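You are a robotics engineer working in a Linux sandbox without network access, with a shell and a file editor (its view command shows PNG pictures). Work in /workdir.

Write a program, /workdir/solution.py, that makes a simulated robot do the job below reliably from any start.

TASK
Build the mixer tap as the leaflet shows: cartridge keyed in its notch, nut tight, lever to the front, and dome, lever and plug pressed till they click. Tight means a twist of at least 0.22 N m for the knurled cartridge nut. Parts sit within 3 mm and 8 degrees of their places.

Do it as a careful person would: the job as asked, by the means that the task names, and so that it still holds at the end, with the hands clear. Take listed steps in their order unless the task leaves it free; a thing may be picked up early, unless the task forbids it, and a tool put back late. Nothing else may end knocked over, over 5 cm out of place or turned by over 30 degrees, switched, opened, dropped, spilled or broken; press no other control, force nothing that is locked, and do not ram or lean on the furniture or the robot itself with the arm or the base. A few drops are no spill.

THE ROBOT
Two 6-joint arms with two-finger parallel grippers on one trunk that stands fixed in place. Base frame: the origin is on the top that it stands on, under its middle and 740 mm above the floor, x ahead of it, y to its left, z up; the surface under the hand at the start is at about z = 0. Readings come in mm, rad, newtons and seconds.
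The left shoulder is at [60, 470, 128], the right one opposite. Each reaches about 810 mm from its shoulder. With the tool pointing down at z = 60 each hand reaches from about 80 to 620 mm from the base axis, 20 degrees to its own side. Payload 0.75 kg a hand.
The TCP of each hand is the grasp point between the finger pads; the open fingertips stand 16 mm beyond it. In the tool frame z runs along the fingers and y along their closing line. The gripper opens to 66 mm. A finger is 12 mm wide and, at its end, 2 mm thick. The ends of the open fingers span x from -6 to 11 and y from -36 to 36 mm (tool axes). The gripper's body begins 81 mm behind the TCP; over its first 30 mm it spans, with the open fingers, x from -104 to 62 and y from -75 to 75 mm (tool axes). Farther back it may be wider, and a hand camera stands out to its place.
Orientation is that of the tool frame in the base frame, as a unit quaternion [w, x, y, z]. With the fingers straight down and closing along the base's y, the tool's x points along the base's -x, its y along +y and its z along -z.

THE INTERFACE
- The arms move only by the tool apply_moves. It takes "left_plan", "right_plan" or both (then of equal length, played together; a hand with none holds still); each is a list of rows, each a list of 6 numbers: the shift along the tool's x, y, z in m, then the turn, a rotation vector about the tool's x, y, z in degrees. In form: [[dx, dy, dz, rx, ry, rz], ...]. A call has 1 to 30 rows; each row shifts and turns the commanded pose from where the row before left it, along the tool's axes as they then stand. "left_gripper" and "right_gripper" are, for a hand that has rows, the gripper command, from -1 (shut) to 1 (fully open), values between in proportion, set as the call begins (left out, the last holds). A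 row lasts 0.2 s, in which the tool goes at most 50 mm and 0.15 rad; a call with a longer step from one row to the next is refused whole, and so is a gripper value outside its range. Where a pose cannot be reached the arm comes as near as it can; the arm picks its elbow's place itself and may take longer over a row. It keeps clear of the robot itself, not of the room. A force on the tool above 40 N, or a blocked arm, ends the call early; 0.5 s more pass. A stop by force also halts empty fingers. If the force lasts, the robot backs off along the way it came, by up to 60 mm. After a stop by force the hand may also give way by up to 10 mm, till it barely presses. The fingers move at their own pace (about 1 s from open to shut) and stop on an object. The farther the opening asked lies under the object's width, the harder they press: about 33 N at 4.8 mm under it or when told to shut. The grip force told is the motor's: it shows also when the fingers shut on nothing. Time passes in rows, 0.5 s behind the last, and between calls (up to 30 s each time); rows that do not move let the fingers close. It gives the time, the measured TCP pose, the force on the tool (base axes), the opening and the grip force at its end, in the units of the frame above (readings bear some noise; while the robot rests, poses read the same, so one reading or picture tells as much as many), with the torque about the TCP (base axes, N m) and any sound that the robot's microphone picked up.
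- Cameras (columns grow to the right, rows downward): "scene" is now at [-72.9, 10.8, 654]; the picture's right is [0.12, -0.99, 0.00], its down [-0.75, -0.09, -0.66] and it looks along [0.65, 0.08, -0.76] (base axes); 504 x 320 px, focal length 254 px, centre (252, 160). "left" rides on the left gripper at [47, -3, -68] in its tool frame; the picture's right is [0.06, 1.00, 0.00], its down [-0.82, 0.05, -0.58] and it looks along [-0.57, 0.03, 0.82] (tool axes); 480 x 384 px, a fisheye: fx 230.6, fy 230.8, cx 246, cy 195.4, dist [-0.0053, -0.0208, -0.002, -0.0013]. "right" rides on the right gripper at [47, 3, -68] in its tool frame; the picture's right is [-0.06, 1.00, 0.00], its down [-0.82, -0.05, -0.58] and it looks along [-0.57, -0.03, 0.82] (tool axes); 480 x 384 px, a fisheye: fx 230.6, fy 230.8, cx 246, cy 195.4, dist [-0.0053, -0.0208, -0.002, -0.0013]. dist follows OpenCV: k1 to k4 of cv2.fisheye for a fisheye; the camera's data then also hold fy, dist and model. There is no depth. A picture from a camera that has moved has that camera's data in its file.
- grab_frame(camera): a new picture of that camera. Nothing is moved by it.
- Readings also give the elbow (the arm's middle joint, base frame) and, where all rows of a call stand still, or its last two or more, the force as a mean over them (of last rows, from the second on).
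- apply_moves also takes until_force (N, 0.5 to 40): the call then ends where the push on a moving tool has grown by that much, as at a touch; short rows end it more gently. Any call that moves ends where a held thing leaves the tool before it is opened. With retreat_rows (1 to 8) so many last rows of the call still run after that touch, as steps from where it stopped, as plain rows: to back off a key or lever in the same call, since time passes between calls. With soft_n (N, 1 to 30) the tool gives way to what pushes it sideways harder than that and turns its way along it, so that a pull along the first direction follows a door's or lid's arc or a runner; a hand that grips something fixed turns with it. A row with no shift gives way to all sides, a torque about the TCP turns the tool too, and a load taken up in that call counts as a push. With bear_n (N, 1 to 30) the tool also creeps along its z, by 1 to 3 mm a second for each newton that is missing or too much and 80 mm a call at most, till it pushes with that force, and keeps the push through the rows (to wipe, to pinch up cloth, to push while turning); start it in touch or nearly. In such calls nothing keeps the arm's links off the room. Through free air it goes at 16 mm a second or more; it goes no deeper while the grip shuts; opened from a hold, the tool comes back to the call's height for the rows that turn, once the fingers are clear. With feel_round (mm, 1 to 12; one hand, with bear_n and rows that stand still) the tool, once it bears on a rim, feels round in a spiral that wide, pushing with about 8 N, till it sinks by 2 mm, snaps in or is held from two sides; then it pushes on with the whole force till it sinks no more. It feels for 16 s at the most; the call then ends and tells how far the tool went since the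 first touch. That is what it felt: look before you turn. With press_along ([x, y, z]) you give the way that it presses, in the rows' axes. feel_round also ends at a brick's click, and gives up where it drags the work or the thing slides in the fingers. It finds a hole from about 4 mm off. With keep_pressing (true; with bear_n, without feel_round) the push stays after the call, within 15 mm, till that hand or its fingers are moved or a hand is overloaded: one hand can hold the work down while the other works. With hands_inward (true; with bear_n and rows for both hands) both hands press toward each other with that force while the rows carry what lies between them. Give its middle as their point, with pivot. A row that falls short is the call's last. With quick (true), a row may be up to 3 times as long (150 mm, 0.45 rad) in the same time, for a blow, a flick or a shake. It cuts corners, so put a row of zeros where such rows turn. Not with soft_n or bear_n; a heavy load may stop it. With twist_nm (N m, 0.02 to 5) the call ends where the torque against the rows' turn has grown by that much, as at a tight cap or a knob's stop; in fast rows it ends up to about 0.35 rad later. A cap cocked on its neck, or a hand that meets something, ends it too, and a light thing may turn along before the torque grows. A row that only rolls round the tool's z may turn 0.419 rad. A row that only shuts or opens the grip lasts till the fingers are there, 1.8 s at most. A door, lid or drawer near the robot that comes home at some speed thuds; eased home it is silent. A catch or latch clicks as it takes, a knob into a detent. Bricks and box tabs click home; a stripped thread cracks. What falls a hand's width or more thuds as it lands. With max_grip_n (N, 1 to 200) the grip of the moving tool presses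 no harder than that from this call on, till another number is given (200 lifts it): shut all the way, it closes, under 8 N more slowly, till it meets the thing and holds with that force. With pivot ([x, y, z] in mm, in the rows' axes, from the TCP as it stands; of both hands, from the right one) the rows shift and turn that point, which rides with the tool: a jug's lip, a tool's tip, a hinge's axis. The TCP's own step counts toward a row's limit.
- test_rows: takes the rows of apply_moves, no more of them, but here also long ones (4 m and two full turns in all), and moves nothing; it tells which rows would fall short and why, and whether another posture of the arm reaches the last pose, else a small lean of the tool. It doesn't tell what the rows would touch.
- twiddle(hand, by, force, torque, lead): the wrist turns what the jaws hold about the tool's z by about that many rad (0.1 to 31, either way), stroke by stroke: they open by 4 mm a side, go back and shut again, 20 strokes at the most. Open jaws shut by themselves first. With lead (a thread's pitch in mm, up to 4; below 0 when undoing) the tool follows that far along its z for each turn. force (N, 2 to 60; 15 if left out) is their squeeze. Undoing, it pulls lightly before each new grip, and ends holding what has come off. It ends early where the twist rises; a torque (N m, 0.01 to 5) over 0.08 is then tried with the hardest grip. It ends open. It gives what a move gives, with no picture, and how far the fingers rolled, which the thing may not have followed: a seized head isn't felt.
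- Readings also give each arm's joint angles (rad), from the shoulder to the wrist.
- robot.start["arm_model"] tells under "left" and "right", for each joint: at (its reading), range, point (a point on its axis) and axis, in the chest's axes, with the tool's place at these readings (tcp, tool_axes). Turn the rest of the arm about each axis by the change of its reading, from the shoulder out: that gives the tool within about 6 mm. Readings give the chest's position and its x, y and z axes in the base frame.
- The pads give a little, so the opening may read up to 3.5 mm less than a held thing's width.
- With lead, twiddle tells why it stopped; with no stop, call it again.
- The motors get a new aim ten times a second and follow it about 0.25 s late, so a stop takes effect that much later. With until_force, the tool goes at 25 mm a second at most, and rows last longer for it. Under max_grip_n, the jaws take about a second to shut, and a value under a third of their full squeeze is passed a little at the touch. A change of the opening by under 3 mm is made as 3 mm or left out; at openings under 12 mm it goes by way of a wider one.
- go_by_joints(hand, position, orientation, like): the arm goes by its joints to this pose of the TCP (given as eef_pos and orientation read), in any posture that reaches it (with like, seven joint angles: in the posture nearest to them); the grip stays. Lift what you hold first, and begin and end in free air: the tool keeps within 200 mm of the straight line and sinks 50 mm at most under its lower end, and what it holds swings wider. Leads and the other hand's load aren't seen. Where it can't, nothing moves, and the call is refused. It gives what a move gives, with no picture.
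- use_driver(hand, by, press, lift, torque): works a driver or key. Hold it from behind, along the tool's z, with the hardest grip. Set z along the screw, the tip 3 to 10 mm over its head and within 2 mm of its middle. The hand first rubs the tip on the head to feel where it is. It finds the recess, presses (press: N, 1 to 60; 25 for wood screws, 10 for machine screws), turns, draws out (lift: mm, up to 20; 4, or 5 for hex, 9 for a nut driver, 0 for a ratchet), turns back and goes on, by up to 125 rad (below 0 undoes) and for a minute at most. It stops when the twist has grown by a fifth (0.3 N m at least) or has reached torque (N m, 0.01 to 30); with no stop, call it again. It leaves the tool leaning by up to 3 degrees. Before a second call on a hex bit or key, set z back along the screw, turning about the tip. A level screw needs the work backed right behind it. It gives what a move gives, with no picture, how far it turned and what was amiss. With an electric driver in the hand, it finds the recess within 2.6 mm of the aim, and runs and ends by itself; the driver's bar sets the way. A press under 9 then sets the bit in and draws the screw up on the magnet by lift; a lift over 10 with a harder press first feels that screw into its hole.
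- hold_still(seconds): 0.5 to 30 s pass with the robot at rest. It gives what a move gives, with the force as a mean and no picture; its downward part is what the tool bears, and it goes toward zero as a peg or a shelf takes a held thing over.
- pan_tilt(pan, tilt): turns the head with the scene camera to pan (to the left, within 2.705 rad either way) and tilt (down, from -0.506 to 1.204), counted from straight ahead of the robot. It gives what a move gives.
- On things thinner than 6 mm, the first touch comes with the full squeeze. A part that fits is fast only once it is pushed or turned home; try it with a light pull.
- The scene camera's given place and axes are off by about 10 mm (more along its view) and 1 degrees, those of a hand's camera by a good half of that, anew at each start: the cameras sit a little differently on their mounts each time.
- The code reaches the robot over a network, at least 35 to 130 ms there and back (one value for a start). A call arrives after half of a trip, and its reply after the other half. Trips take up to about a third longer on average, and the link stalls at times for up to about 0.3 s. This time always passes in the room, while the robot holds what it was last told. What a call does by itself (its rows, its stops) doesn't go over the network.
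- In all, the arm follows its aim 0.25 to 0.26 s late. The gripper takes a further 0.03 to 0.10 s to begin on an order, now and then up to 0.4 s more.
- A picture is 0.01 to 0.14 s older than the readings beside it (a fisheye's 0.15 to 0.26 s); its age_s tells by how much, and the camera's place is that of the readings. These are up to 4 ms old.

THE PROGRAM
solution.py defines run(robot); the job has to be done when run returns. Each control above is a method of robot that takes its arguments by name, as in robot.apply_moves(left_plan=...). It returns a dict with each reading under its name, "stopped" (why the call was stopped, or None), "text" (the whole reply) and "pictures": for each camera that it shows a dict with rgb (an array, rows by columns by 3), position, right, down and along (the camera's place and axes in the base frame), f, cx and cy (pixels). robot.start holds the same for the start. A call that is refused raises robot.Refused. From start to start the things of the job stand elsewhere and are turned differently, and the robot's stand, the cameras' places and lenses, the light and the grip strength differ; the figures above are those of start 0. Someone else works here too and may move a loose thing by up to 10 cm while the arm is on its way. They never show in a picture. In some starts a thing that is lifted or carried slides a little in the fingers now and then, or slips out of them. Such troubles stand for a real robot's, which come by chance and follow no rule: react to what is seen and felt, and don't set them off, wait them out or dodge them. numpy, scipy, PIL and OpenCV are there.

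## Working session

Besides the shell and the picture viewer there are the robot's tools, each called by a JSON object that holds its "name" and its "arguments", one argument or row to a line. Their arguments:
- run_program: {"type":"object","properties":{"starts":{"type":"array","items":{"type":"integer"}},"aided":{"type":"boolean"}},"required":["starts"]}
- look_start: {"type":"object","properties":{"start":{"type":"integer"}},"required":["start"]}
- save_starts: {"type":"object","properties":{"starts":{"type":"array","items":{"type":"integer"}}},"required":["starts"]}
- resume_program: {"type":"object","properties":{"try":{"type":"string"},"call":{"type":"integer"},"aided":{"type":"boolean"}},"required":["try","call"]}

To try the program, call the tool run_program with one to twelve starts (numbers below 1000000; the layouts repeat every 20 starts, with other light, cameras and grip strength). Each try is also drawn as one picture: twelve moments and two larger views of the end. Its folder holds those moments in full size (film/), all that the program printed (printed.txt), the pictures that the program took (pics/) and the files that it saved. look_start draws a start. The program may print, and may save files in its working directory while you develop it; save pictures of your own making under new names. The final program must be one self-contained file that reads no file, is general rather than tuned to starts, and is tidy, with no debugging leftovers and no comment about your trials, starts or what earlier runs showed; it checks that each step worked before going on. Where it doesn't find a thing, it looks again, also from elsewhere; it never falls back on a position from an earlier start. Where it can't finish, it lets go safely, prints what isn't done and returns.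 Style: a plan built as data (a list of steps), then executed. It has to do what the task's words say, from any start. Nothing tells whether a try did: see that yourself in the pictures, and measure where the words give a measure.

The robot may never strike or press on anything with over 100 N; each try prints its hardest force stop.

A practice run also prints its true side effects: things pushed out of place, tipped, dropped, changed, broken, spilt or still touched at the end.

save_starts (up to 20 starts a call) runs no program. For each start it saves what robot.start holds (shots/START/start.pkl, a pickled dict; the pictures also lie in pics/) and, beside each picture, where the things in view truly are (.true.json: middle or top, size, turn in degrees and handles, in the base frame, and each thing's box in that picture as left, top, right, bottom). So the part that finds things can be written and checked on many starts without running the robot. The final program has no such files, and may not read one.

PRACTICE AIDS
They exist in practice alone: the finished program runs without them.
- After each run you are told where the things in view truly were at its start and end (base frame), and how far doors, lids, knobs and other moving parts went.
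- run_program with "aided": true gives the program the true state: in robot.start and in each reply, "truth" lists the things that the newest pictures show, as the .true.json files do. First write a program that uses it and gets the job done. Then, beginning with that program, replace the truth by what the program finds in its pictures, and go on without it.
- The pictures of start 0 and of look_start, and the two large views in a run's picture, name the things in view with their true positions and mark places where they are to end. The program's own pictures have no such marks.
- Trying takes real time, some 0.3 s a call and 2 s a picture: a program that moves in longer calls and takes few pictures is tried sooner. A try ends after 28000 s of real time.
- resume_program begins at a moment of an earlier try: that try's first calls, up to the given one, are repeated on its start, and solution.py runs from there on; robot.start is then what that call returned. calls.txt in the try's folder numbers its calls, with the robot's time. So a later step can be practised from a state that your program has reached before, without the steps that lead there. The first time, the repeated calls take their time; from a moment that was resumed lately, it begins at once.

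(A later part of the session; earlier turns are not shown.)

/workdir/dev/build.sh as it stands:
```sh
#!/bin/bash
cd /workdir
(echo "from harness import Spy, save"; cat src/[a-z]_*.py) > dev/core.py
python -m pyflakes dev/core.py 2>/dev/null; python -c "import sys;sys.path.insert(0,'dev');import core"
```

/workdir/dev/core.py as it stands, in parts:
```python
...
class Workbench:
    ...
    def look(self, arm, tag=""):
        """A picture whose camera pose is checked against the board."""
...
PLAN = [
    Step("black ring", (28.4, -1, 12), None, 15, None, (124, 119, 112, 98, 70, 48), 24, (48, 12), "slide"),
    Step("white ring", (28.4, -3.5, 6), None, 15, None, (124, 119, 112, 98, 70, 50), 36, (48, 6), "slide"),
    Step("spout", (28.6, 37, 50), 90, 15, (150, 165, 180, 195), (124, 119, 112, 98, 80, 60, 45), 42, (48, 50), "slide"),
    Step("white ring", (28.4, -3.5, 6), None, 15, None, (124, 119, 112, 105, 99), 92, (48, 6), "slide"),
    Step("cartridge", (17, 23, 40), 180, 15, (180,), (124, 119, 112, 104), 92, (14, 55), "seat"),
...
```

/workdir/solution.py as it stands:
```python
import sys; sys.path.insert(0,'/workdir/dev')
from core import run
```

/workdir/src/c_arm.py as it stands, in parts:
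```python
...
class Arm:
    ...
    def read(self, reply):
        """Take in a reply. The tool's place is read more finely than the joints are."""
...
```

```bash
cd /workdir; cat src/f_job.py
```

```text
# ------------------------------------------------------------------ room to move

WOOD = grid(np.arange(-60.0, 180, 20), span(280, 20), [BOARD_TOP])
WOOD = WOOD[(WOOD[:, 0] > 60) | (np.abs(WOOD[:, 1]) > 75)]
# What is fixed to the board or lies beside it, as upright cylinders (x, y, radius, bottom, top).
FIXTURES = np.array([[0, 0, 55, 0, PLATE_TOP], *([x, y, 26, 0, PLATE_TOP] for x in (-38, 38) for y in (-48, 48)),
                     *([x, y, radius, 0, top] for x, y in ((-30, 135), (-30, 230), (55, 190)) for radius, top in ((24, 20), (18, 26))),
                     [145, 104, 21, 0, 57], [145, -65, 6, 0, 34], [100, 470, 120, 0, 160]])
# Ways in which a thing may shift between the pads, in the tool frame.
PADS = np.array([3.4, 0, 9])
SLIPS = np.array([pose(PADS + [x, 0, z], (0, pitch, 0)) @ pose(-PADS)
                  for x, z, pitch in grid(span(8, 2), span(12, 2), span(24, 6))])
SURVEY = [((-10, 190, 220), 0, 0), ((110, 190, 200), 0, 5), ((80, 230, 200), -70, 0), ((70, 90, 200), -50, 10),
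          ((-20, 70, 210), -30, 5)]
WIDE_SURVEY = [((-80, 260, 210), -10, -10), ((30, 330, 230), 20, 0), ((150, 280, 210), -40, 0), ((110, 30, 230), 0, -5),
               ((-70, 60, 230), -60, -10)]


def hand_points(width):
    """Points on the outside of a hand, in its tool frame."""
    rings = [(16, -5, 10, 3), (4, -11, 14, 11), (-8, -15, 17, 16), (-20, -18, 19, 20), (-34, -25, 25, 25),
             (-48, -31, 31, 30), (-60, -25, 22, 28)]
    fingers = np.vstack([grid(np.linspace(back, front, 4), [0, thick], [z]) for z, back, front, thick in rings])
    return np.vstack(finger_points(fingers, width) + [
        grid([-24, -2, 20], span(78, 13), [-70, -98]), grid([38, 50, 63], [-11, 0, 11], [-66, -90]),
        grid([-120, -102, -84, -65, -42], [-26, 0, 26], [-88, -135]), grid([-42, 0, 42], [-42, 0, 42], [-150, -200])])


def clearance(points, solids):
    """How far points stay from upright cylinders (x, y, radius, bottom, top) and the leaflet."""
    x, y, z = points.T[..., None]
    gaps = np.maximum(np.hypot(x - solids[:, 0], y - solids[:, 1]) - solids[:, 2],
                      np.maximum(solids[:, 3] - z, z - solids[:, 4]))
    return min(gaps.min(), (212 + 0.42 * z - x).min())


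def ground_at(place):
    return BOARD_TOP if -100 < place[0] < 210 and abs(place[1]) < 315 else 0.0


def grip_pose(step, yaw, lean, lowest=-np.inf):
    """The tool's pose in the frame of the part that it holds. The fingers toe in, so they
    bear near their tips."""
    _, low, high = step.grip
    slant = np.radians(lean)
    tips = max(low, lowest) + 7 * abs(np.sin(slant))
    bearing = min(max(tips, 0) + 7, (max(tips, 0) + high) / 2)
    return hand_pose((0, 0, bearing), yaw, lean) @ pose((-PADS[0], 0, (bearing - tips) / np.cos(slant) - 16))


class Workbench:
    """Both arms and what they know of the things on the board."""

    def __init__(self, robot):
        self.robot = robot
        self.arms = [Arm(robot, side) for side in ("left", "right")]
        self.parts = [Part("body", upright(0, 0, PLATE_TOP), fitted=True)]
        self.guide, self.snaps_before = self.parts[0], 0

    def note(self, *words):  #dev
        self.robot.log(*words)  #dev

    def axis(self):
        """Where the tap's axis stands, by the part on which the next one is centred."""
        return carry(self.guide.pose, [0, 0, self.guide.shape.height])[:2]

    def top(self):
        """The height of the tap's axis so far."""
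        return max(part.pose[2, 3] + part.shape.height for part in self.parts if part.fitted)

    def snaps(self):
        return sum(arm.snaps for arm in self.arms)

    def solids(self, but=None):
        return np.vstack([FIXTURES] + [part.solids() for part in self.parts if part is not but])

    # -- getting about

    def home(self, arm, out=330):
        return hand_pose((-40, out if arm.side == "left" else -out, 260), 0, 0)

    def travel(self, arm, target):
        """Send the other arm home, then go over everything to target."""
        for other in self.arms:
            if other is not arm and np.linalg.norm(other.tool()[:3, 3] - self.home(other)[:3, 3]) > 30:
                self.route(other, self.home(other))
                other.anchor()
        self.route(arm, target)

    def route(self, arm, target):
        start, points, solids = arm.tool(), hand_points(arm.width), self.solids(arm.load)
        if arm.load is not None:
            points = np.vstack([points] + [hull[::2] for hull in arm.load.hulls(arm.load.in_hand)])

        def lifted(T, height):
            while height > T[2, 3] and arm.solve(raised(T, height - T[2, 3])) is None:
                height -= 10
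            return raised(T, max(height - T[2, 3], 0))

        def gap(a, b):
            return min(clearance(carry(arm.tool(joints), points), solids) for joints in np.linspace(a, b, 14))

        if arm.solve(target) is None:
            raise Trouble("a pose is out of reach")
        ways, lowest = [], max(start[2, 3], target[2, 3], 70)
        for detour, height in product(([], [arm.solve(self.home(arm, 200))]), np.arange(lowest, max(lowest + 1, 300), 20)):
            first, last = lifted(start, height), lifted(target, height)
            rise = arm.line_to(first) if first[2, 3] > start[2, 3] + 3 else []
            corners = [(rise or [arm.joints])[-1], *detour, arm.solve(last)]
            ways.append((min(map(gap, corners, corners[1:])), rise + corners[1:], last))
            if ways[-1][0] > 14:
                break
        room, path, last = max(ways, key=lambda way: way[0])
        self.note("route", arm.side, target[:3, 3], "room", round(room), "top", round(last[2, 3]))  #dev
        if not arm.follow(path) or last[2, 3] > target[2, 3] + 1 and not arm.go(target):
            raise Trouble(f"the {arm.side} arm was stopped on its way")

    def strain(self, arm, tool):
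        """How far a pose stretches the arm beyond comfort."""
        wrist = carry(inverse(arm.from_base) @ tool, [0, 0, -200])
        return max(np.linalg.norm(wrist - arm.pivots[1]) - 545, 0)

    def outward(self, arm, place):
        """The bearing of a place from the arm's shoulder."""
        x, y = place[:2] - carry(arm.from_base, arm.pivots[1])[:2]
        return np.degrees(np.arctan2(y, x))

    # -- looking

    def look(self, arm, tag=""):
        """A picture whose camera pose is checked against the board."""
        view = arm.snap()
        before = view.camera  #dev
        if arm.load is not None:
            arm.load.pose = arm.tool() @ arm.load.in_hand
        view.registered = arm.register(view, board_outline(view.camera[:3, 3]),
                                       [hull for part in self.parts for hull in part.hulls()])
        view.balance(WOOD, view.without([hull for part in self.parts for hull in part.hulls()]))
        if arm.load is not None:
            arm.load.pose = arm.tool() @ arm.load.in_hand
        k = self.robot.keep(tag, view=view, side=arm.side, tool=arm.tool(), width=arm.width, parts=[(p.name, p.pose) for p in self.parts])  #dev
        self.note("look", k, tag, view.registered and (round(view.fit_info.hits), round(float(view.fit_info.share), 2)), difference(view.camera, before))  #dev
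        return view

    def sight(self, view, part):
        near = [other for other in self.parts if other is not part and np.linalg.norm(other.pose[:3, 3] - part.pose[:3, 3]) < 250]
        return [Sight(view, view.clear, near)]

    def calibrate(self):
        """Find the board, and where each hand and its camera truly are. Gives the views."""
        board = find_board(View(self.robot.start["pictures"]["scene"]))
        for pan, tilt in ((0.0, 0.9), (0.25, 0.8), (-0.25, 0.8)):
            if board is None:
                self.robot.pan_tilt(pan=pan, tilt=tilt)
                board = find_board(View(self.robot.grab_frame(camera="scene")["pictures"]["scene"]))
        if board is None:
            raise Trouble("the board with the tap body is not in sight")
        views = []
        for arm in self.arms:
            arm.from_base = inverse(board)
            arm.find_mount([(self.robot.start["pictures"][arm.side], OPEN)])
            views.append(self.look(arm, "start"))
            arm.anchor()
        for arm in self.arms:
            arm.follow([arm.solve(self.home(arm))])
        return views

    def tour(self, stops):
        """Views of the board from these stops of the left hand and their mirror images."""
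        views = []
        for (arm, way), (place, yaw, lean) in product(zip(self.arms, (1, -1)), stops):
            if arm.width < OPEN - 3:
                arm.set_grip(OPEN)
            for extra in (0, 25, 50):
                target = hand_pose(np.multiply(place, [1, way, 1]) + extra * UP, yaw * way, lean)
                if arm.solve(target) is not None and clearance(carry(target, hand_points(OPEN)), self.solids()) > 20:
                    self.travel(arm, target)
                    views.append(self.look(arm, "survey"))
                    break
        return views

    def find_loose(self, views, names, tiles):
        """Find the named parts anew in these views."""
        self.parts = [part for part in self.parts if part.fitted]
        tap = [hull for part in self.parts for hull in part.hulls()]
        sights = [Sight(view, view.without(tap), []) for view in views if view.registered]
        finds = [(find, name) for name in set(names) for find in search(sights, SHAPES[name], tiles)]
        for find, name in sorted(finds, key=lambda entry: -entry[0].merit):
            room = min(np.linalg.norm((part.pose - find.pose)[:2, 3]) - part.shape.radius for part in self.parts)
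            known = sum(part.name == name and not part.fitted for part in self.parts)
            if find.merit > 0.42 and known < names.count(name) and room > SHAPES[name].radius - 6:
                self.parts.append(Part(name, find.pose))
                self.note("found", name, find.pose[:3, 3], "yaw", round(yaw_of(find.pose)), "tilt", round(tilt_of(find.pose), 1), round(find.merit, 2))  #dev

    def spot(self, arm, part, reach):
        """Look at a loose part and correct its pose."""
        tilt = 3 if part.name in ("spout", "lever") or tilt_of(part.pose) > 4 else 0.5
        find = track(self.sight(self.look(arm, "spot " + part.name), part), part.shape, part.pose,
                     shifted(part.pose, grid(span(reach, 2), span(reach, 2), [0])), np.diag([3, 3, 1, tilt, tilt, 4]) ** 2)
        self.note("   spot", find.pose[:3, 3], difference(find.pose, part.pose), round(find.hits), round(find.share, 2), round(find.merit, 2), self.robot.true(part.name, find.pose))  #dev
        if find.merit < 0.38:
            raise Trouble(f"the {part.name} is no longer where it was")
        part.pose = find.pose

    def check_hold(self, arm):
        """Look how the part sits in the hand. Gives the view."""
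        part, view = arm.load, self.look(arm, "hold " + arm.load.name)
        axes = np.kron(np.eye(2), arm.tool()[:3, :3])
        find = track(self.sight(view, part), part.shape, part.pose, arm.tool() @ SLIPS @ part.in_hand,
                     axes @ np.diag([2.0, 1, 2, 1.5, 4, 2]) ** 2 @ axes.T)
        self.note("   hold", arm.width, axes.T @ difference(find.pose, part.pose), round(find.hits), round(find.share, 2), round(find.merit, 2), "tilt", round(tilt_of(find.pose), 1), self.robot.true(part.name, find.pose))  #dev
        if arm.width < part.shape.radius or find.merit < 0.3:
            raise Trouble(f"the {part.name} is not in the hand as it should be")
        part.pose, part.in_hand = find.pose, inverse(arm.tool()) @ find.pose
        return view

    def find_axis(self, view):
        where, fit = refit(self.sight(view, self.guide), self.guide.shape, self.guide.pose,
                           np.diag([0.8, 0.8, 0.8, 0.05, 0.05, 0.5]) ** 2, (5, 3, 2, 2))
        self.note("   axis", self.guide.name, where[:3, 3], round(fit.hits), round(fit.share, 2))  #dev
        if fit.hits > 12 and fit.share > 0.35:
            self.guide.pose = where

    def inspect(self, views, step, part, yaw):
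        """Look how far down the tap a part has gone."""
        finds = []
        for z in np.arange(step.seat, step.way[0] + 16, 12):
            part.pose = upright(*self.axis(), z, yaw)
            sights = [sight for view in views for sight in self.sight(view, part)]
            finds.append(track(sights, part.shape, part.pose, shifted(part.pose, grid([0], [0], span(6, 1.5))),
                               np.diag([0.6, 0.6, 1.5, 1.5, 1.5, 4]) ** 2))
        find = max(finds, key=lambda entry: entry.merit)
        self.note("   inspect", part.name, find.pose[:3, 3], "tilt", round(tilt_of(find.pose), 1), "yaw", round(yaw_of(find.pose), 1), round(find.hits), round(find.share, 2), np.array([f.merit for f in finds]), self.robot.true(part.name, find.pose))  #dev
        part.pose = find.pose
        return find.merit > 0.43 and find.pose[2, 3] > step.seat - (2 if len(views) > 1 else 4)
```

```bash
cd /workdir; cat src/g_build.py
```

```text
# ------------------------------------------------------------------ the job

# grip: the radius at which the pads hold a part, and between which heights; side: how far
# round from the part's front the hand looks; lean: the best lean of the hand; yaws: how the
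# part may be turned on the tap; way: the height of its underside where it first fits
# closely, and those through which it is lowered; seat: where it ends; top: the opening and
# the height at which the fingertips press on it; finish: what makes it fast.
Step = namedtuple("Step", "name grip side lean yaws way seat top finish")
PLAN = [
    Step("black ring", (28.4, -1, 12), None, 15, None, (124, 119, 112, 98, 70, 48), 24, (48, 12), "slide"),
    Step("white ring", (28.4, -3.5, 6), None, 15, None, (124, 119, 112, 98, 70, 50), 36, (48, 6), "slide"),
    Step("spout", (28.6, 37, 50), 90, 15, (150, 165, 180, 195), (124, 119, 112, 98, 80, 60, 45), 42, (48, 50), "slide"),
    Step("white ring", (28.4, -3.5, 6), None, 15, None, (124, 119, 112, 105, 99), 92, (48, 6), "slide"),
    Step("cartridge", (17, 23, 40), 180, 15, (180,), (124, 119, 112, 104), 92, (14, 55), "seat"),
    Step("nut", (24.5, 4, 19), None, 10, None, (132, 127, 121), 116, None, "screw"),
    Step("dome", (29, 18, 36), None, 10, None, (135, 130, 122, 112, 104), 98.6, (32, 45.3), "click"),
    Step("lever", (20.7, 4, 26), 180, 10, (180,), (162, 158, 155, 151), 148, (24, 25.6), "click"),
    Step("plug", (8.9, 7.5, 13), None, 10, None, (174, 172, 170), 166, (0, 14.6), "click"),
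]
# Which way a fitted part is to point, and where the fingers go astride it (radius, height, width).
Aim = namedtuple("Aim", "name yaw radius height width")
AIMS = [Aim("spout", 270, 122, 62, 21), Aim("lever", 180, 72, 38, 15)]
# Where to try again around the axis when a part catches on a rim.
SHIFTS = np.vstack([np.zeros((2, 3)), 1.1 * heading(np.arange(0, 360, 90)), 1.9 * heading(np.arange(45, 360, 90))])[:, :2]
NUT_TWIST = 0.42
ATTEMPTS = 3
BOARD_TILES = grid(np.arange(-64.0, 200, 64), span(320, 64), [BOARD_TOP, 20])
TABLE_TILES = np.array([tile for tile in grid(np.arange(-192.0, 260, 64), span(448, 64), [0])
                        if not (-40 < tile[0] < 150 and abs(tile[1]) < 250)])


class Job(Workbench):
    """Builds the tap, one step of the plan after the other."""

    def survey(self, steps, views=()):
        """Find the parts for these steps; the first one may already be on the tap."""
        step, names = steps[0], [step.name for step in steps]
        views, tiles = list(views), BOARD_TILES
        for stops in (SURVEY, WIDE_SURVEY):
            views += self.tour(stops)
            self.find_loose(views, names, tiles)
            if sum(part.name == step.name and not part.fitted for part in self.parts) == names.count(step.name):
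                return
            part = Part(step.name, upright(0, 0, step.seat))
            near = [view for view in views if view.registered and np.hypot(*view.camera[:2, 3]) < 220]
            for yaw in step.yaws or (0,):
                if near and self.inspect(near, step, part, yaw):
                    self.parts.append(part)
                    return
            tiles = np.vstack([BOARD_TILES, TABLE_TILES])

    def next_part(self, step):
        parts = [part for part in self.parts if part.name == step.name and not part.fitted]
        if not parts:
            raise Trouble(f"the {step.name} is nowhere to be seen")
        return min(parts, key=lambda part: np.hypot(*part.pose[:2, 3]))

    def on_tap(self, step, part):
        return np.linalg.norm(part.pose[:2, 3] - self.axis()) < 4 and part.pose[2, 3] < step.way[1] + 1 \
            and tilt_of(part.pose) < 12

    # -- taking a part

    def plan_grip(self, step, part):
        """Choose the arm, its hold on the part, and the part's yaw on the tap."""
        options, lowest = [], ground_at(part.pose[:3, 3]) + 1.5 - part.pose[2, 3]
        for arm in self.arms:
            outward = [self.outward(arm, place) for place in (part.pose[:2, 3], self.axis())]
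            for yaw, lean in grid(np.arange(-180, 180, 10), np.arange(0, 36, 5)):
                hold = grip_pose(step, yaw, lean, lowest)
                for end in step.yaws or [outward[1] - yaw]:
                    over = upright(*self.axis(), self.top() + 25, end) @ hold
                    cost = 0.6 * abs(lean - step.lean) + 0.06 * abs(wrap(yaw_of(part.pose) + yaw - outward[0])) \
                        + 0.08 * abs(wrap(end + yaw - outward[1])) + 0.4 * self.strain(arm, over) \
                        + 0.4 * self.strain(arm, raised(part.pose @ hold, 50))
                    if step.side is not None:
                        cost += (0.8 if step.name == "spout" else 0.15) * abs(wrap(2 * (yaw - step.side))) / 2
                        cost += 0.1 * abs(abs(yaw) - step.side) * (step.name == "cartridge")
                    options.append((cost, arm, hold, end))
        hand, solids, best = hand_points(min(2 * step.grip[0] + 22, OPEN)), self.solids(part), None
        for cost, arm, hold, end in sorted(options, key=lambda option: option[0]):
            if best is not None and cost > best[0]:
                break
            take, put = part.pose @ hold, upright(*self.axis(), self.top(), end) @ hold
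            if any(arm.solve(T) is None for T in (take, raised(take, 55), put, raised(put, 25))):
                continue
            room = min(clearance(carry(raised(take, up), hand), solids) for up in (0, 25, 50))
            room = min(room, part.shape.bar_gap(carry(hold, hand)) + 7)
            cost += 2 * max(10 - room, 0)
            if room > 0 and (best is None or cost < best[0]):
                best = (cost, arm, hold, end)
                best_room = room  #dev
        if best is None:
            raise Trouble(f"there is no way to take the {step.name}")
        self.note("plan", step.name, best[1].side, "cost", round(best[0]), "room", round(best_room), "end", round(best[3]), "hand yaw", round(wrap(yaw_of(part.pose @ best[2]) + 180)), "lean", round(180 - tilt_of(best[2])))  #dev
        return best[1:]

    def take(self, step, part):
        """Pick a part up. Gives the arm and the yaw that the part is to have on the tap."""
        arm, hold, end = self.plan_grip(step, part)
        depth = part.shape.height - step.grip[1] if step.name != "cartridge" else 20
        arm.set_grip(min(2 * step.grip[0] + 22, OPEN))
        self.travel(arm, raised(part.pose @ hold, depth + 40))
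        self.spot(arm, part, 12)
        arm.go(raised(part.pose @ hold, depth + 12))
        self.spot(arm, part, 6)
        arm.go(raised(part.pose @ hold, depth + 5), within=1.5)
        if not arm.go(part.pose @ hold, within=1.3):
            raise Trouble(f"the fingers met something beside the {step.name}")
        self.spot(arm, part, 4)
        if np.linalg.norm(difference(part.pose @ hold, arm.tool())[:3]) > 2:
            arm.go(part.pose @ hold, within=1.3)
        self.note("   at", difference(part.pose @ hold, arm.tool()))  #dev
        arm.set_grip(0)
        self.note("   shut", arm.width, arm.reply[arm.side + "_grip_force"], difference(part.pose @ hold, arm.tool()))  #dev
        arm.load, part.in_hand = part, inverse(arm.tool()) @ part.pose
        self.check_hold(arm)
        if abs(arm.width - 2 * step.grip[0] + 1) > 3.5:
            raise Trouble(f"the {step.name} was not gripped across its middle")
        for lift in (10, 15, 15, 15) if step.name == "spout" else (12, 20):
            if not arm.go(upright(*(part.pose[:3, 3] + UP * lift), yaw_of(part.pose)) @ inverse(part.in_hand), free=False):
                raise Trouble(f"the {step.name} could not be lifted")
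            self.check_hold(arm)
        return arm, end

    def let_go(self, arm, rise):
        """Open the hand a little and draw it straight up."""
        part, arm.load = arm.load, None
        if part is not None:
            part.pose, part.in_hand = arm.tool() @ part.in_hand, None
        arm.set_grip(min(arm.width + 14, OPEN))
        while rise > 5 and arm.solve(raised(arm.tool(), rise)) is None:
            rise -= 5
        arm.go(raised(arm.tool(), rise))

    def put_down(self, arm):
        """Stand what the hand holds on a free spot of the board."""
        part, options = arm.load, []
        points = np.vstack([hand_points(OPEN)] + part.hulls(part.in_hand))
        now, solids = arm.tool() @ part.in_hand, self.solids(part)
        for x, y, turn in grid(np.arange(-30, 150, 20), span(240, 20), span(90, 45)):
            target = upright(x, y, BOARD_TOP + 1, yaw_of(now) + turn) @ inverse(part.in_hand)
            room = min(clearance(carry(target, points), solids), 25)
            options.append((room - 0.03 * np.hypot(x - now[0, 3], y - now[1, 3]) - 0.03 * abs(turn), target))
        for _, target in sorted(options, key=lambda option: -option[0]):
            if arm.solve(target) is not None and arm.solve(raised(target, 40)) is not None:
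                target = raised(target, max(BOARD_TOP + 1 - carry(target, points)[:, 2].min(), 0))
                self.travel(arm, raised(target, 15))
                arm.go(target, free=False)
                break
        self.let_go(arm, 50)

    def clear_hands(self, step):
        """After a mishap: put down what is held and take both hands home."""
        for arm in self.arms:
            arm.set_grip(0 if arm.load is not None else arm.width, max_grip_n=200)
            if arm.load is not None:
                arm.load.pose = arm.tool() @ arm.load.in_hand
                low = arm.load.pose[2, 3] < ground_at(arm.load.pose[:3, 3]) + 12
                if arm.width > 4 and not low and not self.on_tap(step, arm.load):
                    self.put_down(arm)
                else:
                    self.let_go(arm, 40)
        for arm in sorted(self.arms, key=lambda arm: abs(arm.tool()[1, 3])):
            self.route(arm, self.home(arm))
            arm.anchor()

    # -- putting it on

    def aim(self, arm, z, yaw, shift=(0, 0)):
        return upright(*(self.axis() + shift), z, yaw) @ inverse(arm.load.in_hand)

    def height(self, arm):
        return (arm.tool() @ arm.load.in_hand)[2, 3]

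    def lower(self, step, arm, end, shift):
        """Lower the held part along its way. Tells whether it got through."""
        start, drift = self.height(arm), arm.drift.copy()
        for z in step.way[1:]:
            for _ in range(3):
                before = self.height(arm)
                if before < z + 2:
                    break
                went = arm.go(self.aim(arm, z, end, shift))
                self.state(arm, f"down {z}")  #dev
                if not went or self.height(arm) > max(before - 1, z + 2):
                    arm.drift = drift * went
                    return False
            if start > z == step.way[2]:
                self.check_hold(arm)
        return True

    def thread(self, step, arm, end):
        """Line the held part up with the tap and lower it, anew wherever it catches."""
        ledge = step.way[0]
        for shift in SHIFTS:
            arm.go(self.aim(arm, ledge + 11, end, shift))
            arm.go(self.aim(arm, ledge + 6, end, shift))
            self.find_axis(self.check_hold(arm))
            arm.go(self.aim(arm, ledge + 3, end, shift), within=1.2)
            self.state(arm, "over")  #dev
            if self.lower(step, arm, end, shift):
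                return
            ledge = self.height(arm)
        raise Trouble(f"the {step.name} does not go on")

    def state(self, arm, what):  #dev
        where = arm.tool() @ arm.load.in_hand  #dev
        self.note("   ", what, where[:3, 3] - [*self.axis(), 0], "tilt", round(tilt_of(where), 1), "yaw", round(yaw_of(where), 1), "F", arm.force, "w", arm.width)  #dev

    def put_on(self, step, part):
        arm, end = self.take(step, part)
        self.snaps_before = self.snaps()
        self.travel(arm, self.aim(arm, self.top() + 22, end))
        self.find_axis(self.check_hold(arm))
        if self.top() > step.way[0] + 10:
            arm.go(self.aim(arm, self.top() + 4, end))
        self.thread(step, arm, end)
        if step.finish == "click":
            for force in (0, 4, 8, 12, 15):
                z = self.height(arm)
                if self.clicked() or not arm.push(self.aim(arm, z - 2, end), force, np.r_[self.axis(), z]):
                    break
                self.state(arm, f"push {force}")  #dev
            arm.go(arm.tool(), free=False)
        self.let_go(arm, max(self.top() + 20 - arm.tool()[2, 3], 28))
        self.check_place(arm, step, part)

    def check_place(self, arm, step, part):
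        if not self.inspect([self.look(arm, "check " + step.name)], step, part, yaw_of(part.pose)) or not self.on_tap(step, part):
            raise Trouble(f"the {step.name} is not on the tap")

    # -- making it fast

    def clicked(self):
        return self.snaps() > self.snaps_before

    def press(self, step, part, forces):
        """Press a part down with the fingertips, ever harder, till it is home."""
        (width, top), options = step.top, []
        low = max(part.pose[2, 3] + top, 50)
        high = max(low, self.top()) + 22
        for arm, lean in product(self.arms, (5, 10, 15, 20, 25)):
            hold = hand_pose((0, 0, 0), self.outward(arm, self.axis()), lean) @ pose((-9, 0, -16))
            over = pose((*self.axis(), high + 3)) @ hold
            if arm.solve(over) is not None:
                options.append((lean + self.strain(arm, over) + 0.02 * np.linalg.norm(arm.tool()[:3, 3] - over[:3, 3]), arm, hold))
        _, arm, hold = min(options, key=lambda option: option[0])

        def tips_at(z):
            return pose((*self.axis(), z)) @ hold

        def tips():
            return (arm.tool() @ inverse(hold))[2, 3]

        self.travel(arm, tips_at(high))
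        self.find_axis(self.look(arm, "press " + step.name))
        arm.set_grip(width)
        arm.go(tips_at(low + 9))
        arm.go(tips_at(low + 4), within=1.2)
        for force in forces:
            z, snaps = tips(), self.snaps()
            went = arm.push(tips_at(max(z - 2, 50)), force, np.r_[self.axis(), z])
            self.note("   press", force, (arm.tool() @ inverse(hold))[:3, 3] - [*self.axis(), top], arm.force, arm.width)  #dev
            down = tips() < step.seat + top + 1.3 and z - tips() < 0.4
            if not went or self.snaps() > snaps or down and (step.finish != "click" or self.clicked()):
                break
        felt = tips() - top
        arm.go(tips_at(tips() + 8), free=False)
        self.let_go(arm, max(high - arm.tool()[2, 3], 15))
        self.check_place(arm, step, part)
        part.pose[2, 3] = min(part.pose[2, 3], max(felt, step.seat))

    def slide(self, step, part):
        if part.pose[2, 3] > step.seat + 4:
            self.press(step, part, (0, 2, 4, 4, 6, 6, 6, 6))

    def seat(self, step, part):
        self.press(step, part, (0, 0, 4, 8, 12, 15, 18, 21, 24, 27, 30, 33, 36))

    def click(self, step, part):
        if not self.clicked() or part.pose[2, 3] > step.seat + 3:
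            self.press(step, part, (0, 0, 4, 8, 12, 16, 20, 24, 28, 32, 36, 42))
        if not self.clicked():
            raise Trouble(f"the {step.name} has not clicked")

    def screw(self, step, part):
        """Turn the nut down stroke by stroke with the wrist's roll, then tighten it."""
        def around(arm, z):
            return hand_pose((*self.axis(), z + 19), self.outward(arm, self.axis()), 0)

        def roll(angle, **options):
            return arm.play([np.r_[arm.command[:5], clockwise * angle]], rests=2, **options)

        arm = min(self.arms, key=lambda arm: self.strain(arm, around(arm, 150)) - 0.05 * self.outward(arm, self.axis()))
        arm.set_grip(62)
        self.travel(arm, around(arm, self.top() - 7))
        self.find_axis(self.look(arm, "screw"))
        clockwise, tight = -np.sign(arm.chain(arm.joints)[1][5, 5]), False
        for stroke in range(7):
            z = max(part.pose[2, 3] - stroke, step.seat)
            arm.go(around(arm, z + 5) if stroke == 0 else hand_pose((*self.axis(), z + 24), yaw_of(arm.tool()) + 180, 0))
            roll(-2.8)
            arm.go(hand_pose((*self.axis(), z + 19), yaw_of(arm.tool()) + 180, 0), within=1.2)
            arm.set_grip(0, max_grip_n=20)
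            arm.push(raised(arm.tool(), -1), 1.5, arm.tool()[:3, 3])
            loose = all(roll(angle, twist_nm=0.3) for angle in (-1.4, 0, 1.4, 2.7))
            self.note("   stroke", stroke, arm.side, loose, round(arm.joints[5], 2), arm.width, arm.force, arm.reply[arm.side + "_torque"], arm.tool()[:3, 3], self.robot.true("nut", part.pose))  #dev
            for _ in range(0 if loose else 10):
                roll(clockwise * arm.command[5] + 0.02)
                self.note("   tighten", round(arm.command[5] - arm.joints[5], 3), round(arm.joints[5], 3), arm.reply[arm.side + "_torque"])  #dev
                tight = abs(arm.reply[arm.side + "_torque"][2]) > NUT_TWIST
                if tight:
                    break
            arm.set_grip(62, max_grip_n=200)
            if tight:
                break
        self.let_go(arm, 35)
        self.check_place(arm, step, part)
        if not tight:
            raise Trouble("the nut does not come tight")

    def fit(self, steps):
        """Carry out the first of these steps."""
        step, self.snaps_before = steps[0], self.snaps()
        for attempt in range(ATTEMPTS):
            try:
                if attempt:
                    self.clear_hands(step)
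                    self.survey(steps)
                part = self.next_part(step)
                if not self.on_tap(step, part):
                    self.put_on(step, part)
                getattr(self, step.finish)(step, part)
                if part.pose[2, 3] - step.seat > (4 if step.finish == "slide" else 3) or tilt_of(part.pose) > 6:
                    raise Trouble(f"the {step.name} does not sit in its place")
                part.pose, part.fitted = upright(*self.axis(), step.seat, yaw_of(part.pose)), True
                self.guide = part if step.name in ("cartridge", "lever") else self.guide
                return
            except (Trouble, self.robot.Refused) as trouble:
                print(f"{step.name}: {trouble}")
                self.note("TROUBLE", step.name, trouble)  #dev
        raise Trouble(f"the {step.name} could not be fitted")

    # -- pointing the spout and the lever

    def swivel(self, aim):
        """Swing a fitted part round with the fingers astride its tube or handle."""
        part = next(part for part in self.parts if part.name == aim.name)
        hand, solids = hand_points(aim.width + 30), self.solids(part)

        def astride(yaw, lean):
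            return upright(*self.axis(), part.pose[2, 3], yaw) @ hand_pose((aim.radius, 0, aim.height), 180, lean)

        def reach(arm, lean, yaw):
            for end in np.r_[np.arange(yaw, aim.yaw, 5 if yaw < aim.yaw else -5), aim.yaw]:
                joints = arm.solve(astride(end, lean))
                if joints is None or joints[4] < 0.55 or arm.solve(raised(astride(end, lean), 55)) is None \
                        or clearance(carry(astride(end, lean), hand), solids) < 8:
                    break
                yaw = end
            return yaw

        for _ in range(5):
            yaw = yaw_of(part.pose) % 360
            _, arm, lean = min([(abs(reach(arm, lean, yaw) - aim.yaw) + 0.2 * abs(lean - 15)
                                 + 0.1 * self.strain(arm, astride(yaw, lean)), arm, lean)
                                for arm, lean in product(self.arms, (5, 10, 15, 20, 25))], key=lambda option: option[0])
            end = reach(arm, lean, yaw)
            self.note("swivel", part.name, arm.side, lean, yaw, end)  #dev
            arm.set_grip(aim.width + 30)
            self.travel(arm, raised(astride(yaw, lean), 55))
            if abs(wrap(self.check_turn(arm, part) - aim.yaw)) < 3:
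                return
            yaw = yaw_of(part.pose) % 360
            arm.go(astride(yaw, lean))
            arm.set_grip(aim.width + 9)
            path = [arm.solve(astride(turn, lean), arm.joints[5]) for turn in np.linspace(yaw, end, int(abs(end - yaw) / 4) + 2)[1:]]
            arm.follow([joints for joints in path if joints is not None], free=False)
            arm.go(astride(end, lean), free=False)
            arm.set_grip(aim.width + 2)
            self.note("   swept", arm.force, arm.width, difference(arm.tool(), astride(end, lean)))  #dev
            arm.set_grip(aim.width + 30)
            part.pose = upright(*part.pose[:3, 3], end)
            arm.go(raised(arm.tool(), 50))
            if abs(wrap(self.check_turn(arm, part) - aim.yaw)) < 3:
                return
        raise Trouble(f"the {aim.name} does not point the right way")

    def check_turn(self, arm, part):
        """Look which way a fitted spout or lever points."""
        turns = part.pose @ np.array([upright(0, 0, 0, yaw) for yaw in span(16, 1)])
        find = track(self.sight(self.look(arm, "turn " + part.name), part), part.shape, part.pose, turns,
                     np.diag([0.7, 0.7, 0.7, 0.5, 0.5, 4]) ** 2)
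        self.note("   turn", part.name, round(yaw_of(find.pose), 1), round(find.hits), round(find.share, 2), round(find.merit, 2), self.robot.true(part.name, find.pose))  #dev
        part.pose = upright(*part.pose[:3, 3], yaw_of(find.pose))
        return yaw_of(part.pose)


def run(robot):
    robot = Spy(robot)  #dev
    job, steps = Job(robot), list(PLAN)
    try:
        job.survey(steps, job.calibrate())
        while steps:
            save(job, f"step{len(PLAN) - len(steps)}")  #dev
            job.fit(steps)
            steps.pop(0)
        save(job, "swivel")  #dev
        for aim in AIMS:
            job.swivel(aim)
    except (Trouble, robot.Refused) as trouble:
        print(f"Stopped: {trouble}. Not done:", ", ".join([step.name for step in steps] + ["pointing the spout"]))
    try:
        job.clear_hands((steps or PLAN)[0])
    except (Trouble, robot.Refused) as trouble:
        print(f"The hands could not be taken clear: {trouble}")
```

```bash
cd /workdir; cat dev/harness.py dev/vv.py dev/ed.py; ls dev runs | head -80; ls start0/pics
```

```text
import pickle, os, sys, time, numpy as np
np.set_printoptions(precision=2,suppress=True,linewidth=200)
NAMES={'black base ring':'black ring','white slide ring':'white ring','swivel spout':'spout','blue tap cartridge':'cartridge','knurled cartridge nut':'nut','chrome dome':'dome','tap lever':'lever','red lever plug':'plug'}
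class Spy:
    """development only: counts and logs the calls"""
    def __init__(s,robot,n=0):
        s.__dict__.update(robot=robot,n=n,last=robot.start,truth=robot.start.get('truth'),f=open('log.txt','a'),k=0,picture=None,g=open('replies.txt','a'))
        s.y0=([t['centre'][1] for t in s.truth or [] if t['name']=='tap body']+[None])[0]
    def log(s,*a):
        print(f'[{s.n} {s.last.get("time_s",0):.0f}s]',*a,file=s.f,flush=True)
    def __getattr__(s,name):
        t=getattr(s.robot,name)
        if name in('start','Refused'): return t
        def call(**kw):
            s.n+=1
            r=t(**kw)
            if r.get('truth'): s.truth=r['truth']
            if name=='grab_frame': s.picture=r['pictures'][kw['camera']]
            else:
                s.last=r
                print(f'#{s.n}',name,{k:(np.round(v,4).tolist() if 'plan' in k else v) for k,v in kw.items()},'\n',r['text'].split('truth')[0],file=s.g,flush=True)
                head=[l for l in r['text'].split('\n') if not l.startswith(('left','right','chest','head pan','time_s','truth','stops so far'))]
                if head or r['stopped']: s.log('   >>',name,{k:v for k,v in kw.items() if 'plan' not in k},r['stopped'],'|',' '.join(head)[:500])
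            return r
        return call
    def keep(s,tag,view=None,**what):
        s.k+=1
        small=dict(camera=view.camera,clear=np.packbits(view.clear>0.5),white=view.white,registered=view.registered)
        pickle.dump(dict(tag=tag,pic=s.picture,truth=s.truth,n=s.n,small=small,y0=s.y0,**what),open(f'v{s.k:03d}.pkl','wb'))
        return s.k
    def true(s,name,T):
        from core import carry,yaw_of,wrap
        if not s.truth or s.y0 is None: return ''
        ts=[t for t in s.truth if NAMES.get(t['name'])==name]
        if not ts: return 'TRUE unseen'
        def miss(t): return carry(T,{'spout':(71,0,42.5),'lever':(37,0,19),'cartridge':(2,0,34.5)}.get(name,(0,0,t['size'][2]/2)))-np.array(t['centre'])+[275,s.y0,0]
        t=min(ts,key=lambda t:np.linalg.norm(miss(t)))
        return f"| ERR {miss(t).round(1)} tilt {t['tilt']}"+(f" dyaw {wrap(yaw_of(T)-t['yaw']+(0 if name=='spout' else 90)):.0f}" if name in('spout','lever','cartridge') else '')
def save(job,name):
    r=job.robot;job.robot=None
    for a in job.arms:a.robot=None
    pickle.dump((job,r.n,r.y0),open(f'ck_{name}.pkl','wb'));job.robot=r
    for a in job.arms:a.robot=r
    r.log('CHECKPOINT',name,'call',r.n)
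def restore(robot,path):
    job,n,y0=pickle.load(open(path,'rb'));job.robot=Spy(robot,n);job.robot.y0=y0
    for a in job.arms:
        a.robot=job.robot
        if a.side+'_eef_pos' in robot.start:
            d=np.linalg.norm(np.array(robot.start[a.side+'_eef_pos'])-a.reply[a.side+'_eef_pos'])
            if d>3 and a.reply['time_s']==max(b.reply['time_s'] for b in job.arms): raise SystemExit(f'replay differs by {d} mm')
    return job
def true_parts(truth):
    from core import upright,pose,rotation,carry
    y0=[t for t in truth if t['name']=='tap body'][0]['centre'][1];out=[]
    for t in truth:
        n={'black base ring':'black ring','white slide ring':'white ring','swivel spout':'spout','blue tap cartridge':'cartridge','knurled cartridge nut':'nut','chrome dome':'dome','tap lever':'lever','red lever plug':'plug'}.get(t['name'])
        if not n: continue
        c=np.array(t['centre'])-[275,y0,0];yaw=t['yaw']-(90 if n in('cartridge','lever') else 0)
        off={'spout':(71,0,42.5),'lever':(37,0,19),'cartridge':(2,0,34.5)}.get(n,(0,0,t['size'][2]/2))
        T=pose(c,rotation((0,0,yaw))@rotation((0,t['tilt'] if n in('spout','lever') else 0,0)))@pose(-np.array(off))
        out.append((n,T))
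    return out
def tell(robot,*names):
    y0=[t for t in robot.start['truth'] if t['name']=='tap body'] if robot.start.get('truth') else None
    for t in robot.truth or []:
        if any(n in t['name'] for n in names): robot.log('      TRUE',t['name'],t['centre'],t['yaw'],t['tilt'],t['foot_top_z'],{k:v for k,v in t.items() if k not in('name','centre','yaw','tilt','foot_top_z','size','box')})
from core import *
from mont import *
import glob,os
np.set_printoptions(precision=2,suppress=True,linewidth=200)
def rundir(run): return f'/workdir/runs/{run}' if os.path.isdir(f'/workdir/runs/{run}') else glob.glob(f'/workdir/runs/{run}*')[0]
def unpack(s):
    if 'small' in s:
        v=s['view']=View(s['pic']);m=s['small'];v.camera,v.white,v.registered=m['camera'],m['white'],m['registered']
        v.clear=np.unpackbits(m['clear']).reshape(v.clear.shape).astype(np.float32)
    return s
def load(run,k):
    d=rundir(run)
    return unpack(pickle.load(open(f'{d}/v{k:03d}.pkl','rb')))
def loadall(run):
    d=rundir(run)
    return {int(f[-7:-4]):unpack(pickle.load(open(f,'rb'))) for f in sorted(glob.glob(d+'/v*.pkl'))}
def img(s): return np.ascontiguousarray(s['pic']['rgb'][...,::-1])
def samp(s,P):
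    u=s['view'].seen(P).astype(np.float32); return cv2.remap(img(s),u[...,0],u[...,1],cv2.INTER_CUBIC)
def plane(s,o,e,f,s0,s1,z0,z1,sc=6):
    a,z=np.meshgrid(np.arange(s0,s1,1/sc),np.arange(z1,z0,-1/sc))
    im=samp(s,np.array(o)+a[...,None]*np.array(e)+z[...,None]*np.array(f))
    for zz in range(int(np.ceil(z0/5))*5,int(z1),5):
        y=int((z1-zz)*sc);cv2.line(im,(0,y),(8 if zz%10 else 16,y),(0,255,0));cv2.line(im,(im.shape[1]-8,y),(im.shape[1],y),(0,255,0))
        if zz%10==0:cv2.putText(im,str(zz),(0,y-2),0,.4,(0,0,255))
    for ss in range(int(np.ceil(s0/5))*5,int(s1),5):
        x=int((ss-s0)*sc);cv2.line(im,(x,0),(x,6 if ss%10 else 12),(0,255,0))
        if ss%10==0:cv2.putText(im,str(ss),(x-8,24),0,.35,(0,0,255))
    return im
def side(s,xy,z0,z1,r,sc=6):
    p=s['view'].camera[:3,3];d=unit(np.array([xy[0]-p[0],xy[1]-p[1],0]))
    return plane(s,[*xy,0],[d[1],-d[0],0],UP,-r,r,z0,z1,sc)
def top(s,xy,z,r,sc=6,ry=None): return plane(s,[*xy,z],[0,-1,0],[1,0,0],-(ry or r),ry or r,-r,r,sc)
def over(s,outs,scale=2,box=None,col=((0,255,0),(255,0,255),(0,255,255),(255,255,0)),mask=False,view=None,flip=True):
    v=view or s['view'];im=img(s)
    if mask is not False:
        m=v.clear if mask is True else mask
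        im=im.copy();im[...,0]=np.where(m>0,im[...,0],im[...,0]//2+100)
    im=cv2.resize(im,None,fx=scale,fy=scale,interpolation=cv2.INTER_CUBIC)
    for o,c in zip(outs,col*9):
        for u in (v.seen(o[:,:3])+.5)*scale-.5:
            if np.abs(u).max()<5000: cv2.circle(im,tuple((u*16).astype(int)),14,c,-1,cv2.LINE_AA,4)
    if box is not None:
        if len(box)==2: u=v.seen(np.array(box[0],float)).astype(int);box=[u[0]-box[1],u[1]-box[1],u[0]+box[1],u[1]+box[1]]
        im=im[max(0,box[1])*scale:max(1,box[3])*scale,max(0,box[0])*scale:max(1,box[2])*scale]
    return np.ascontiguousarray(im[::-1,::-1]) if flip else im
def outl(s,name,T): return placed(T,SHAPES[name].outline(carry(inverse(T),s['view'].camera[:3,3])))
E_='/workdir/src/e_kinds.py';F='/workdir/src/f_job.py';G='/workdir/src/g_build.py';C='/workdir/src/c_arm.py';B='/workdir/src/b_view.py';A='/workdir/src/a_geom.py';D='/workdir/src/d_parts.py'
def sub(path, old, new, count=1):
    s=open(path).read()
    assert old in s, (path, old)
    open(path,'w').write(s.replace(old,new,count))
def between(path, a, b, new):
    s=open(path).read()
    i=s.index(a); j=s.index(b,i)
    open(path,'w').write(s[:i]+new+s[j:])
dev:
V0.pkl
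__pycache__
acc.py
ba.py
ba1.pkl
ba1.py
ba2.py
build.sh
cam.py
core.py
det.py
ed.py
edge.py
err1.py
finger.pkl
fingerfit.py
fingerfit2.py
fitc.py
harness.py
kin.py
kq.py
lib0.py
mg.py
mont.py
mv.py
plot.py
prep.py
rectv.py
reg0.pkl
reg0.py
sets.py
shape.py
starts.pkl
t0.py
t1.py
vv.py

runs:
002_start4
003_start0
004_start0
005_start0
006_start1
006_start12
006_start7
007_start0
008_start0
009_start0
010_start0
011_start0
012_start0
013_start0
014_start0
015_start0
016_start0
017_start0
018_start0
019_start0
020_start0
021_start0
022_start0
023_start0
024_start0
025_start0
026_start0
027_start0
028_start0
028_start1
028_start2
029_start11
029_start12
029_start16
029_start17
029_start19
029_start3
029_start4
029_start6
030_start0
031_start1
000_left.json
000_left.png
000_right.json
000_right.png
000_scene.json
000_scene.png
```

View /workdir/start0/pics/000_scene.png

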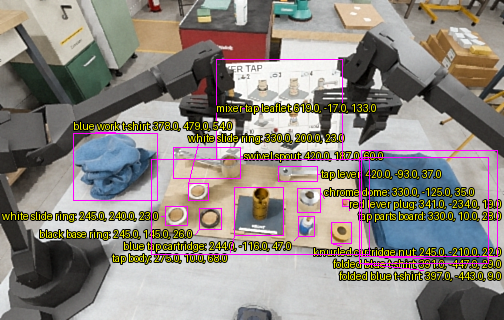

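```bash
cd /workdir; cat > src/head.txt <<'EOF'
"""Builds the mixer tap on its board with two soft arms and their hand cameras.

The board is found in the scene picture. Every picture of a hand's camera is fitted to the
board's edges, which tells where that hand truly is; parts are found by fitting their
outlines. PLAN lists the parts in the leaflet's order. Each is taken, lined up with the tap's
axis, lowered, made fast and looked at again; after a mishap the board is surveyed anew.
"""
EOF
cat > dev/final.py <<'EOF'
import re,glob,sys
src=open('/workdir/src/head.txt').read()+''.join(open(f).read() for f in sorted(glob.glob('/workdir/src/[a-z]_*.py')))
src='\n'.join(l for l in src.split('\n') if not l.rstrip().endswith('#dev'))
src=src.replace('def look(self, arm, tag=""):','def look(self, arm):')
src=re.sub(r'self\.look\((\w+), "[^"]*"(?: \+ [\w.]+)?\)',r'self.look(\1)',src)
src=re.sub(r'\n\n\n+(    \S)',r'\n\n\1',src)
open(sys.argv[1] if len(sys.argv)>1 else '/workdir/solution.py','w').write(src)
EOF
cat > dev/stub.sh <<'EOF'
#!/bin/bash
cd /workdir; bash dev/build.sh
printf "import sys; sys.path.insert(0,'/workdir/dev')\nfrom core import run\n" > solution.py
EOF
python dev/final.py; python -m pyflakes solution.py; grep -n "self.look(\|#dev\|note(" solution.py; wc -l solution.py; awk 'length>120' solution.py | wc -l
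```

```text
1057:            views.append(self.look(arm))
1073:                    views.append(self.look(arm))
1092:        find = track(self.sight(self.look(arm), part), part.shape, part.pose,
1100:        part, view = arm.load, self.look(arm)
1346:        if not self.inspect([self.look(arm)], step, part, yaw_of(part.pose)) or not self.on_tap(step, part):
1373:        self.find_axis(self.look(arm))
1413:        self.find_axis(self.look(arm))
1503:        find = track(self.sight(self.look(arm), part), part.shape, part.pose, turns,
1523 solution.py
14
python3.13: No module named pyflakes
```

```bash
cd /workdir; for s in 0 6 11; do echo == $s; grep -v "survey\|found\| look " runs/032_start$s/log.txt | grep -B3 -A3 "left the tool" | cut -c1-230 | head -40; done
```

```text
== 0
[58 79s]    hold 54.4 [ 0.06  0.08  0.45  0.15 -0.36 -0.04] 54 0.63 0.61 tilt 0.7 | ERR [ 0.3 -0.3  0. ] tilt 0
[59 80s]     down 98 [ 0.36  0.36 97.04] tilt 0.3 yaw -4.8 F [ 0.1 -0.   2.3] w 54.4
[60 81s]     down 70 [ 0.4  -0.2  70.45] tilt 0.3 yaw -4.6 F [-0.49  0.71  2.4 ] w 54.4
[61 83s]    >> apply_moves {} stopped in row 4 (left hand): the held thing left the tool; the commanded pose is now the measured one | stopped in row 4 (left hand): the held thing left the tool; the commanded pose is now the measu
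[61 83s]     down 48 [ 0.    0.93 46.57] tilt 0.2 yaw -4.6 F [ 0.86 -2.41  3.3 ] w 41.5
[64 85s]    hold 41.5 [ 8.19 -0.7  16.32 -2.38  8.53  1.07] 19 0.3 0.29 tilt 9.6 | ERR [-2.2  3.9  4.9] tilt 2
[64 85s] TROUBLE black ring the black ring is not in the hand as it should be
== 6
[110 140s]    at [ 0.17  0.66 -0.29  0.2  -0.34 -0.1 ]
[111 142s]    shut 55.6 32.6 [ 0.11  0.88 -0.87  0.12 -0.47 -0.12]
[112 142s]    hold 55.6 [ 0.36 -0.51 -0.09 -0.55  0.41 -0.04] 77 0.61 0.6 tilt 3.5 | ERR [-0.6 -1.4 -0.4] tilt 3 dyaw 0
[113 144s]    >> apply_moves {} stopped in row 3 (left hand): the held thing left the tool; the commanded pose is now the measured one | stopped in row 3 (left hand): the held thing left the tool; the commanded pose is now the mea
[113 144s] TROUBLE spout the spout could not be lifted
[114 145s] route left [129.8  238.34  83.46] room 26 top 123
[115 148s]    >> apply_moves {} stopped in row 6 (left hand): the held thing left the tool; the commanded pose is now the measured one | stopped in row 6 (left hand): the held thing left the tool; the commanded pose is now the mea
[115 148s] TROUBLE spout the left arm was stopped on its way
[119 152s] route left [-40. 330. 260.] room 82 top 260
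[121 157s] route right [ -40. -330.  260.] room 163 top 262
== 11
[370 505s]    hold 55.4 [ 0.05  0.07 -0.06 -0.09  0.03  0.04] 60 0.64 0.62 tilt 0.2 | ERR [0.3 0.8 0.2] tilt 0
[372 507s]    hold 55.4 [-0.05  0.01  0.05 -0.12 -0.09  0.06] 53 0.57 0.55 tilt 0.3 | ERR [0.9 1.  0.5] tilt 0
[372 507s] route right [ -1.36  -1.56 219.69] room 22 top 220
[373 510s]    >> apply_moves {} stopped in row 8 (right hand): the held thing left the tool; the commanded pose is now the measured one | stopped in row 8 (right hand): the held thing left the tool; the commanded pose is now the m
[373 510s] TROUBLE dome the right arm was stopped on its way
[377 514s] route right [ -40. -330.  260.] room 35 top 260
[379 518s] route left [-40. 330. 260.] room 86 top 262
--
[509 681s]    shut 40.3 26.9 [ 0.29  0.82  1.91  1.64 -0.97 -0.28]
[510 681s]    hold 40.3 [ 0.4  -0.22 -0.94 -1.35 -0.14  0.76] 45 0.53 0.51 tilt 2.1 | ERR [ 0.3  2.3 -0.7] tilt 0 dyaw -1
[512 682s]    hold 40.3 [-1.31  0.01  1.22  2.   -0.2  -0.07] 43 0.51 0.49 tilt 2.6 | ERR [ 1.1  1.7 -2.4] tilt 2 dyaw -1
[513 685s]    >> apply_moves {} stopped in row 4 (right hand): the held thing left the tool; the commanded pose is now the measured one | stopped in row 4 (right hand): the held thing left the tool; the commanded pose is now the m
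[513 685s] TROUBLE lever the lever could not be lifted
[517 689s] route right [ -40. -330.  260.] room 57 top 260
[519 694s] route left [-40. 330. 260.] room 86 top 262
```

```bash
cd /workdir; for f in runs/0[0-3]*/replies.txt; do grep -A12 "left the tool" $f | grep -E "left the tool|eef_pos|width" | head -12 | cut -c1-100 | tr '\n' ' ' | sed "s|^|$f: |" | sed 's/the commanded pose is now the measured one//g' | cut -c1-600; [ -n "$(grep -l 'left the tool' $f)" ] && echo; done; ls runs/032_start11 | grep -v "^v" | head -30; cat runs/032_start11/printed.txt | head
```

```text
runs/012_start0/replies.txt: stopped in row 1 (left hand): the held thing left the tool; the commanded pose is now the measured o 

runs/030_start0/replies.txt: stopped in row 12 (left hand): the held thing left the tool; the commanded pose is now the measured  left_eef_pos: [410.7, 106.7, 173.3] left_width: 0.0 right_eef_pos: [229.3, -316.6, 263.8] 

runs/032_start0/replies.txt: stopped in row 4 (left hand): the held thing left the tool; the commanded pose is now the measured o left_eef_pos: [272.0, 8.6, 75.7] left_width: 41.8 right_eef_pos: [232.7, -316.3, 262.3] 

runs/032_start11/replies.txt: stopped in row 8 (right hand): the held thing left the tool; the commanded pose is now the measured  left_eef_pos: [233.9, 336.9, 262.2] left_width: 66.0 right_eef_pos: [263.8, -146.1, 195.2] stopped in row 4 (right hand): the held thing left the tool; the commanded pose is now the measured  left_eef_pos: [233.1, 336.8, 263.2] left_width: 66.0 right_eef_pos: [425.6, -100.6, 63.0] 

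runs/032_start6/replies.txt: stopped in row 3 (left hand): the held thing left the tool; the commanded pose is now the measured o left_eef_pos: [444.2, 291.2, 80.5] left_width: 5.9 right_eef_pos: [238.6, -320.2, 262.1] stopped in row 6 (left hand): the held thing left the tool; the commanded pose is now the measured o left_eef_pos: [442.0, 288.2, 130.1] left_width: 0.0 right_eef_pos: [238.6, -320.2, 262.1] 

calls.txt
ck_step0.pkl
ck_step1.pkl
ck_step2.pkl
ck_step3.pkl
ck_step4.pkl
ck_step5.pkl
ck_step6.pkl
ck_step7.pkl
ck_step8.pkl
ck_swivel.pkl
film
film.png
log.txt
pics
printed.txt
replies.txt
solution.py
dome: the dome is no longer where it was
dome: the right arm was stopped on its way
lever: the lever is no longer where it was
lever: the lever could not be lifted
```

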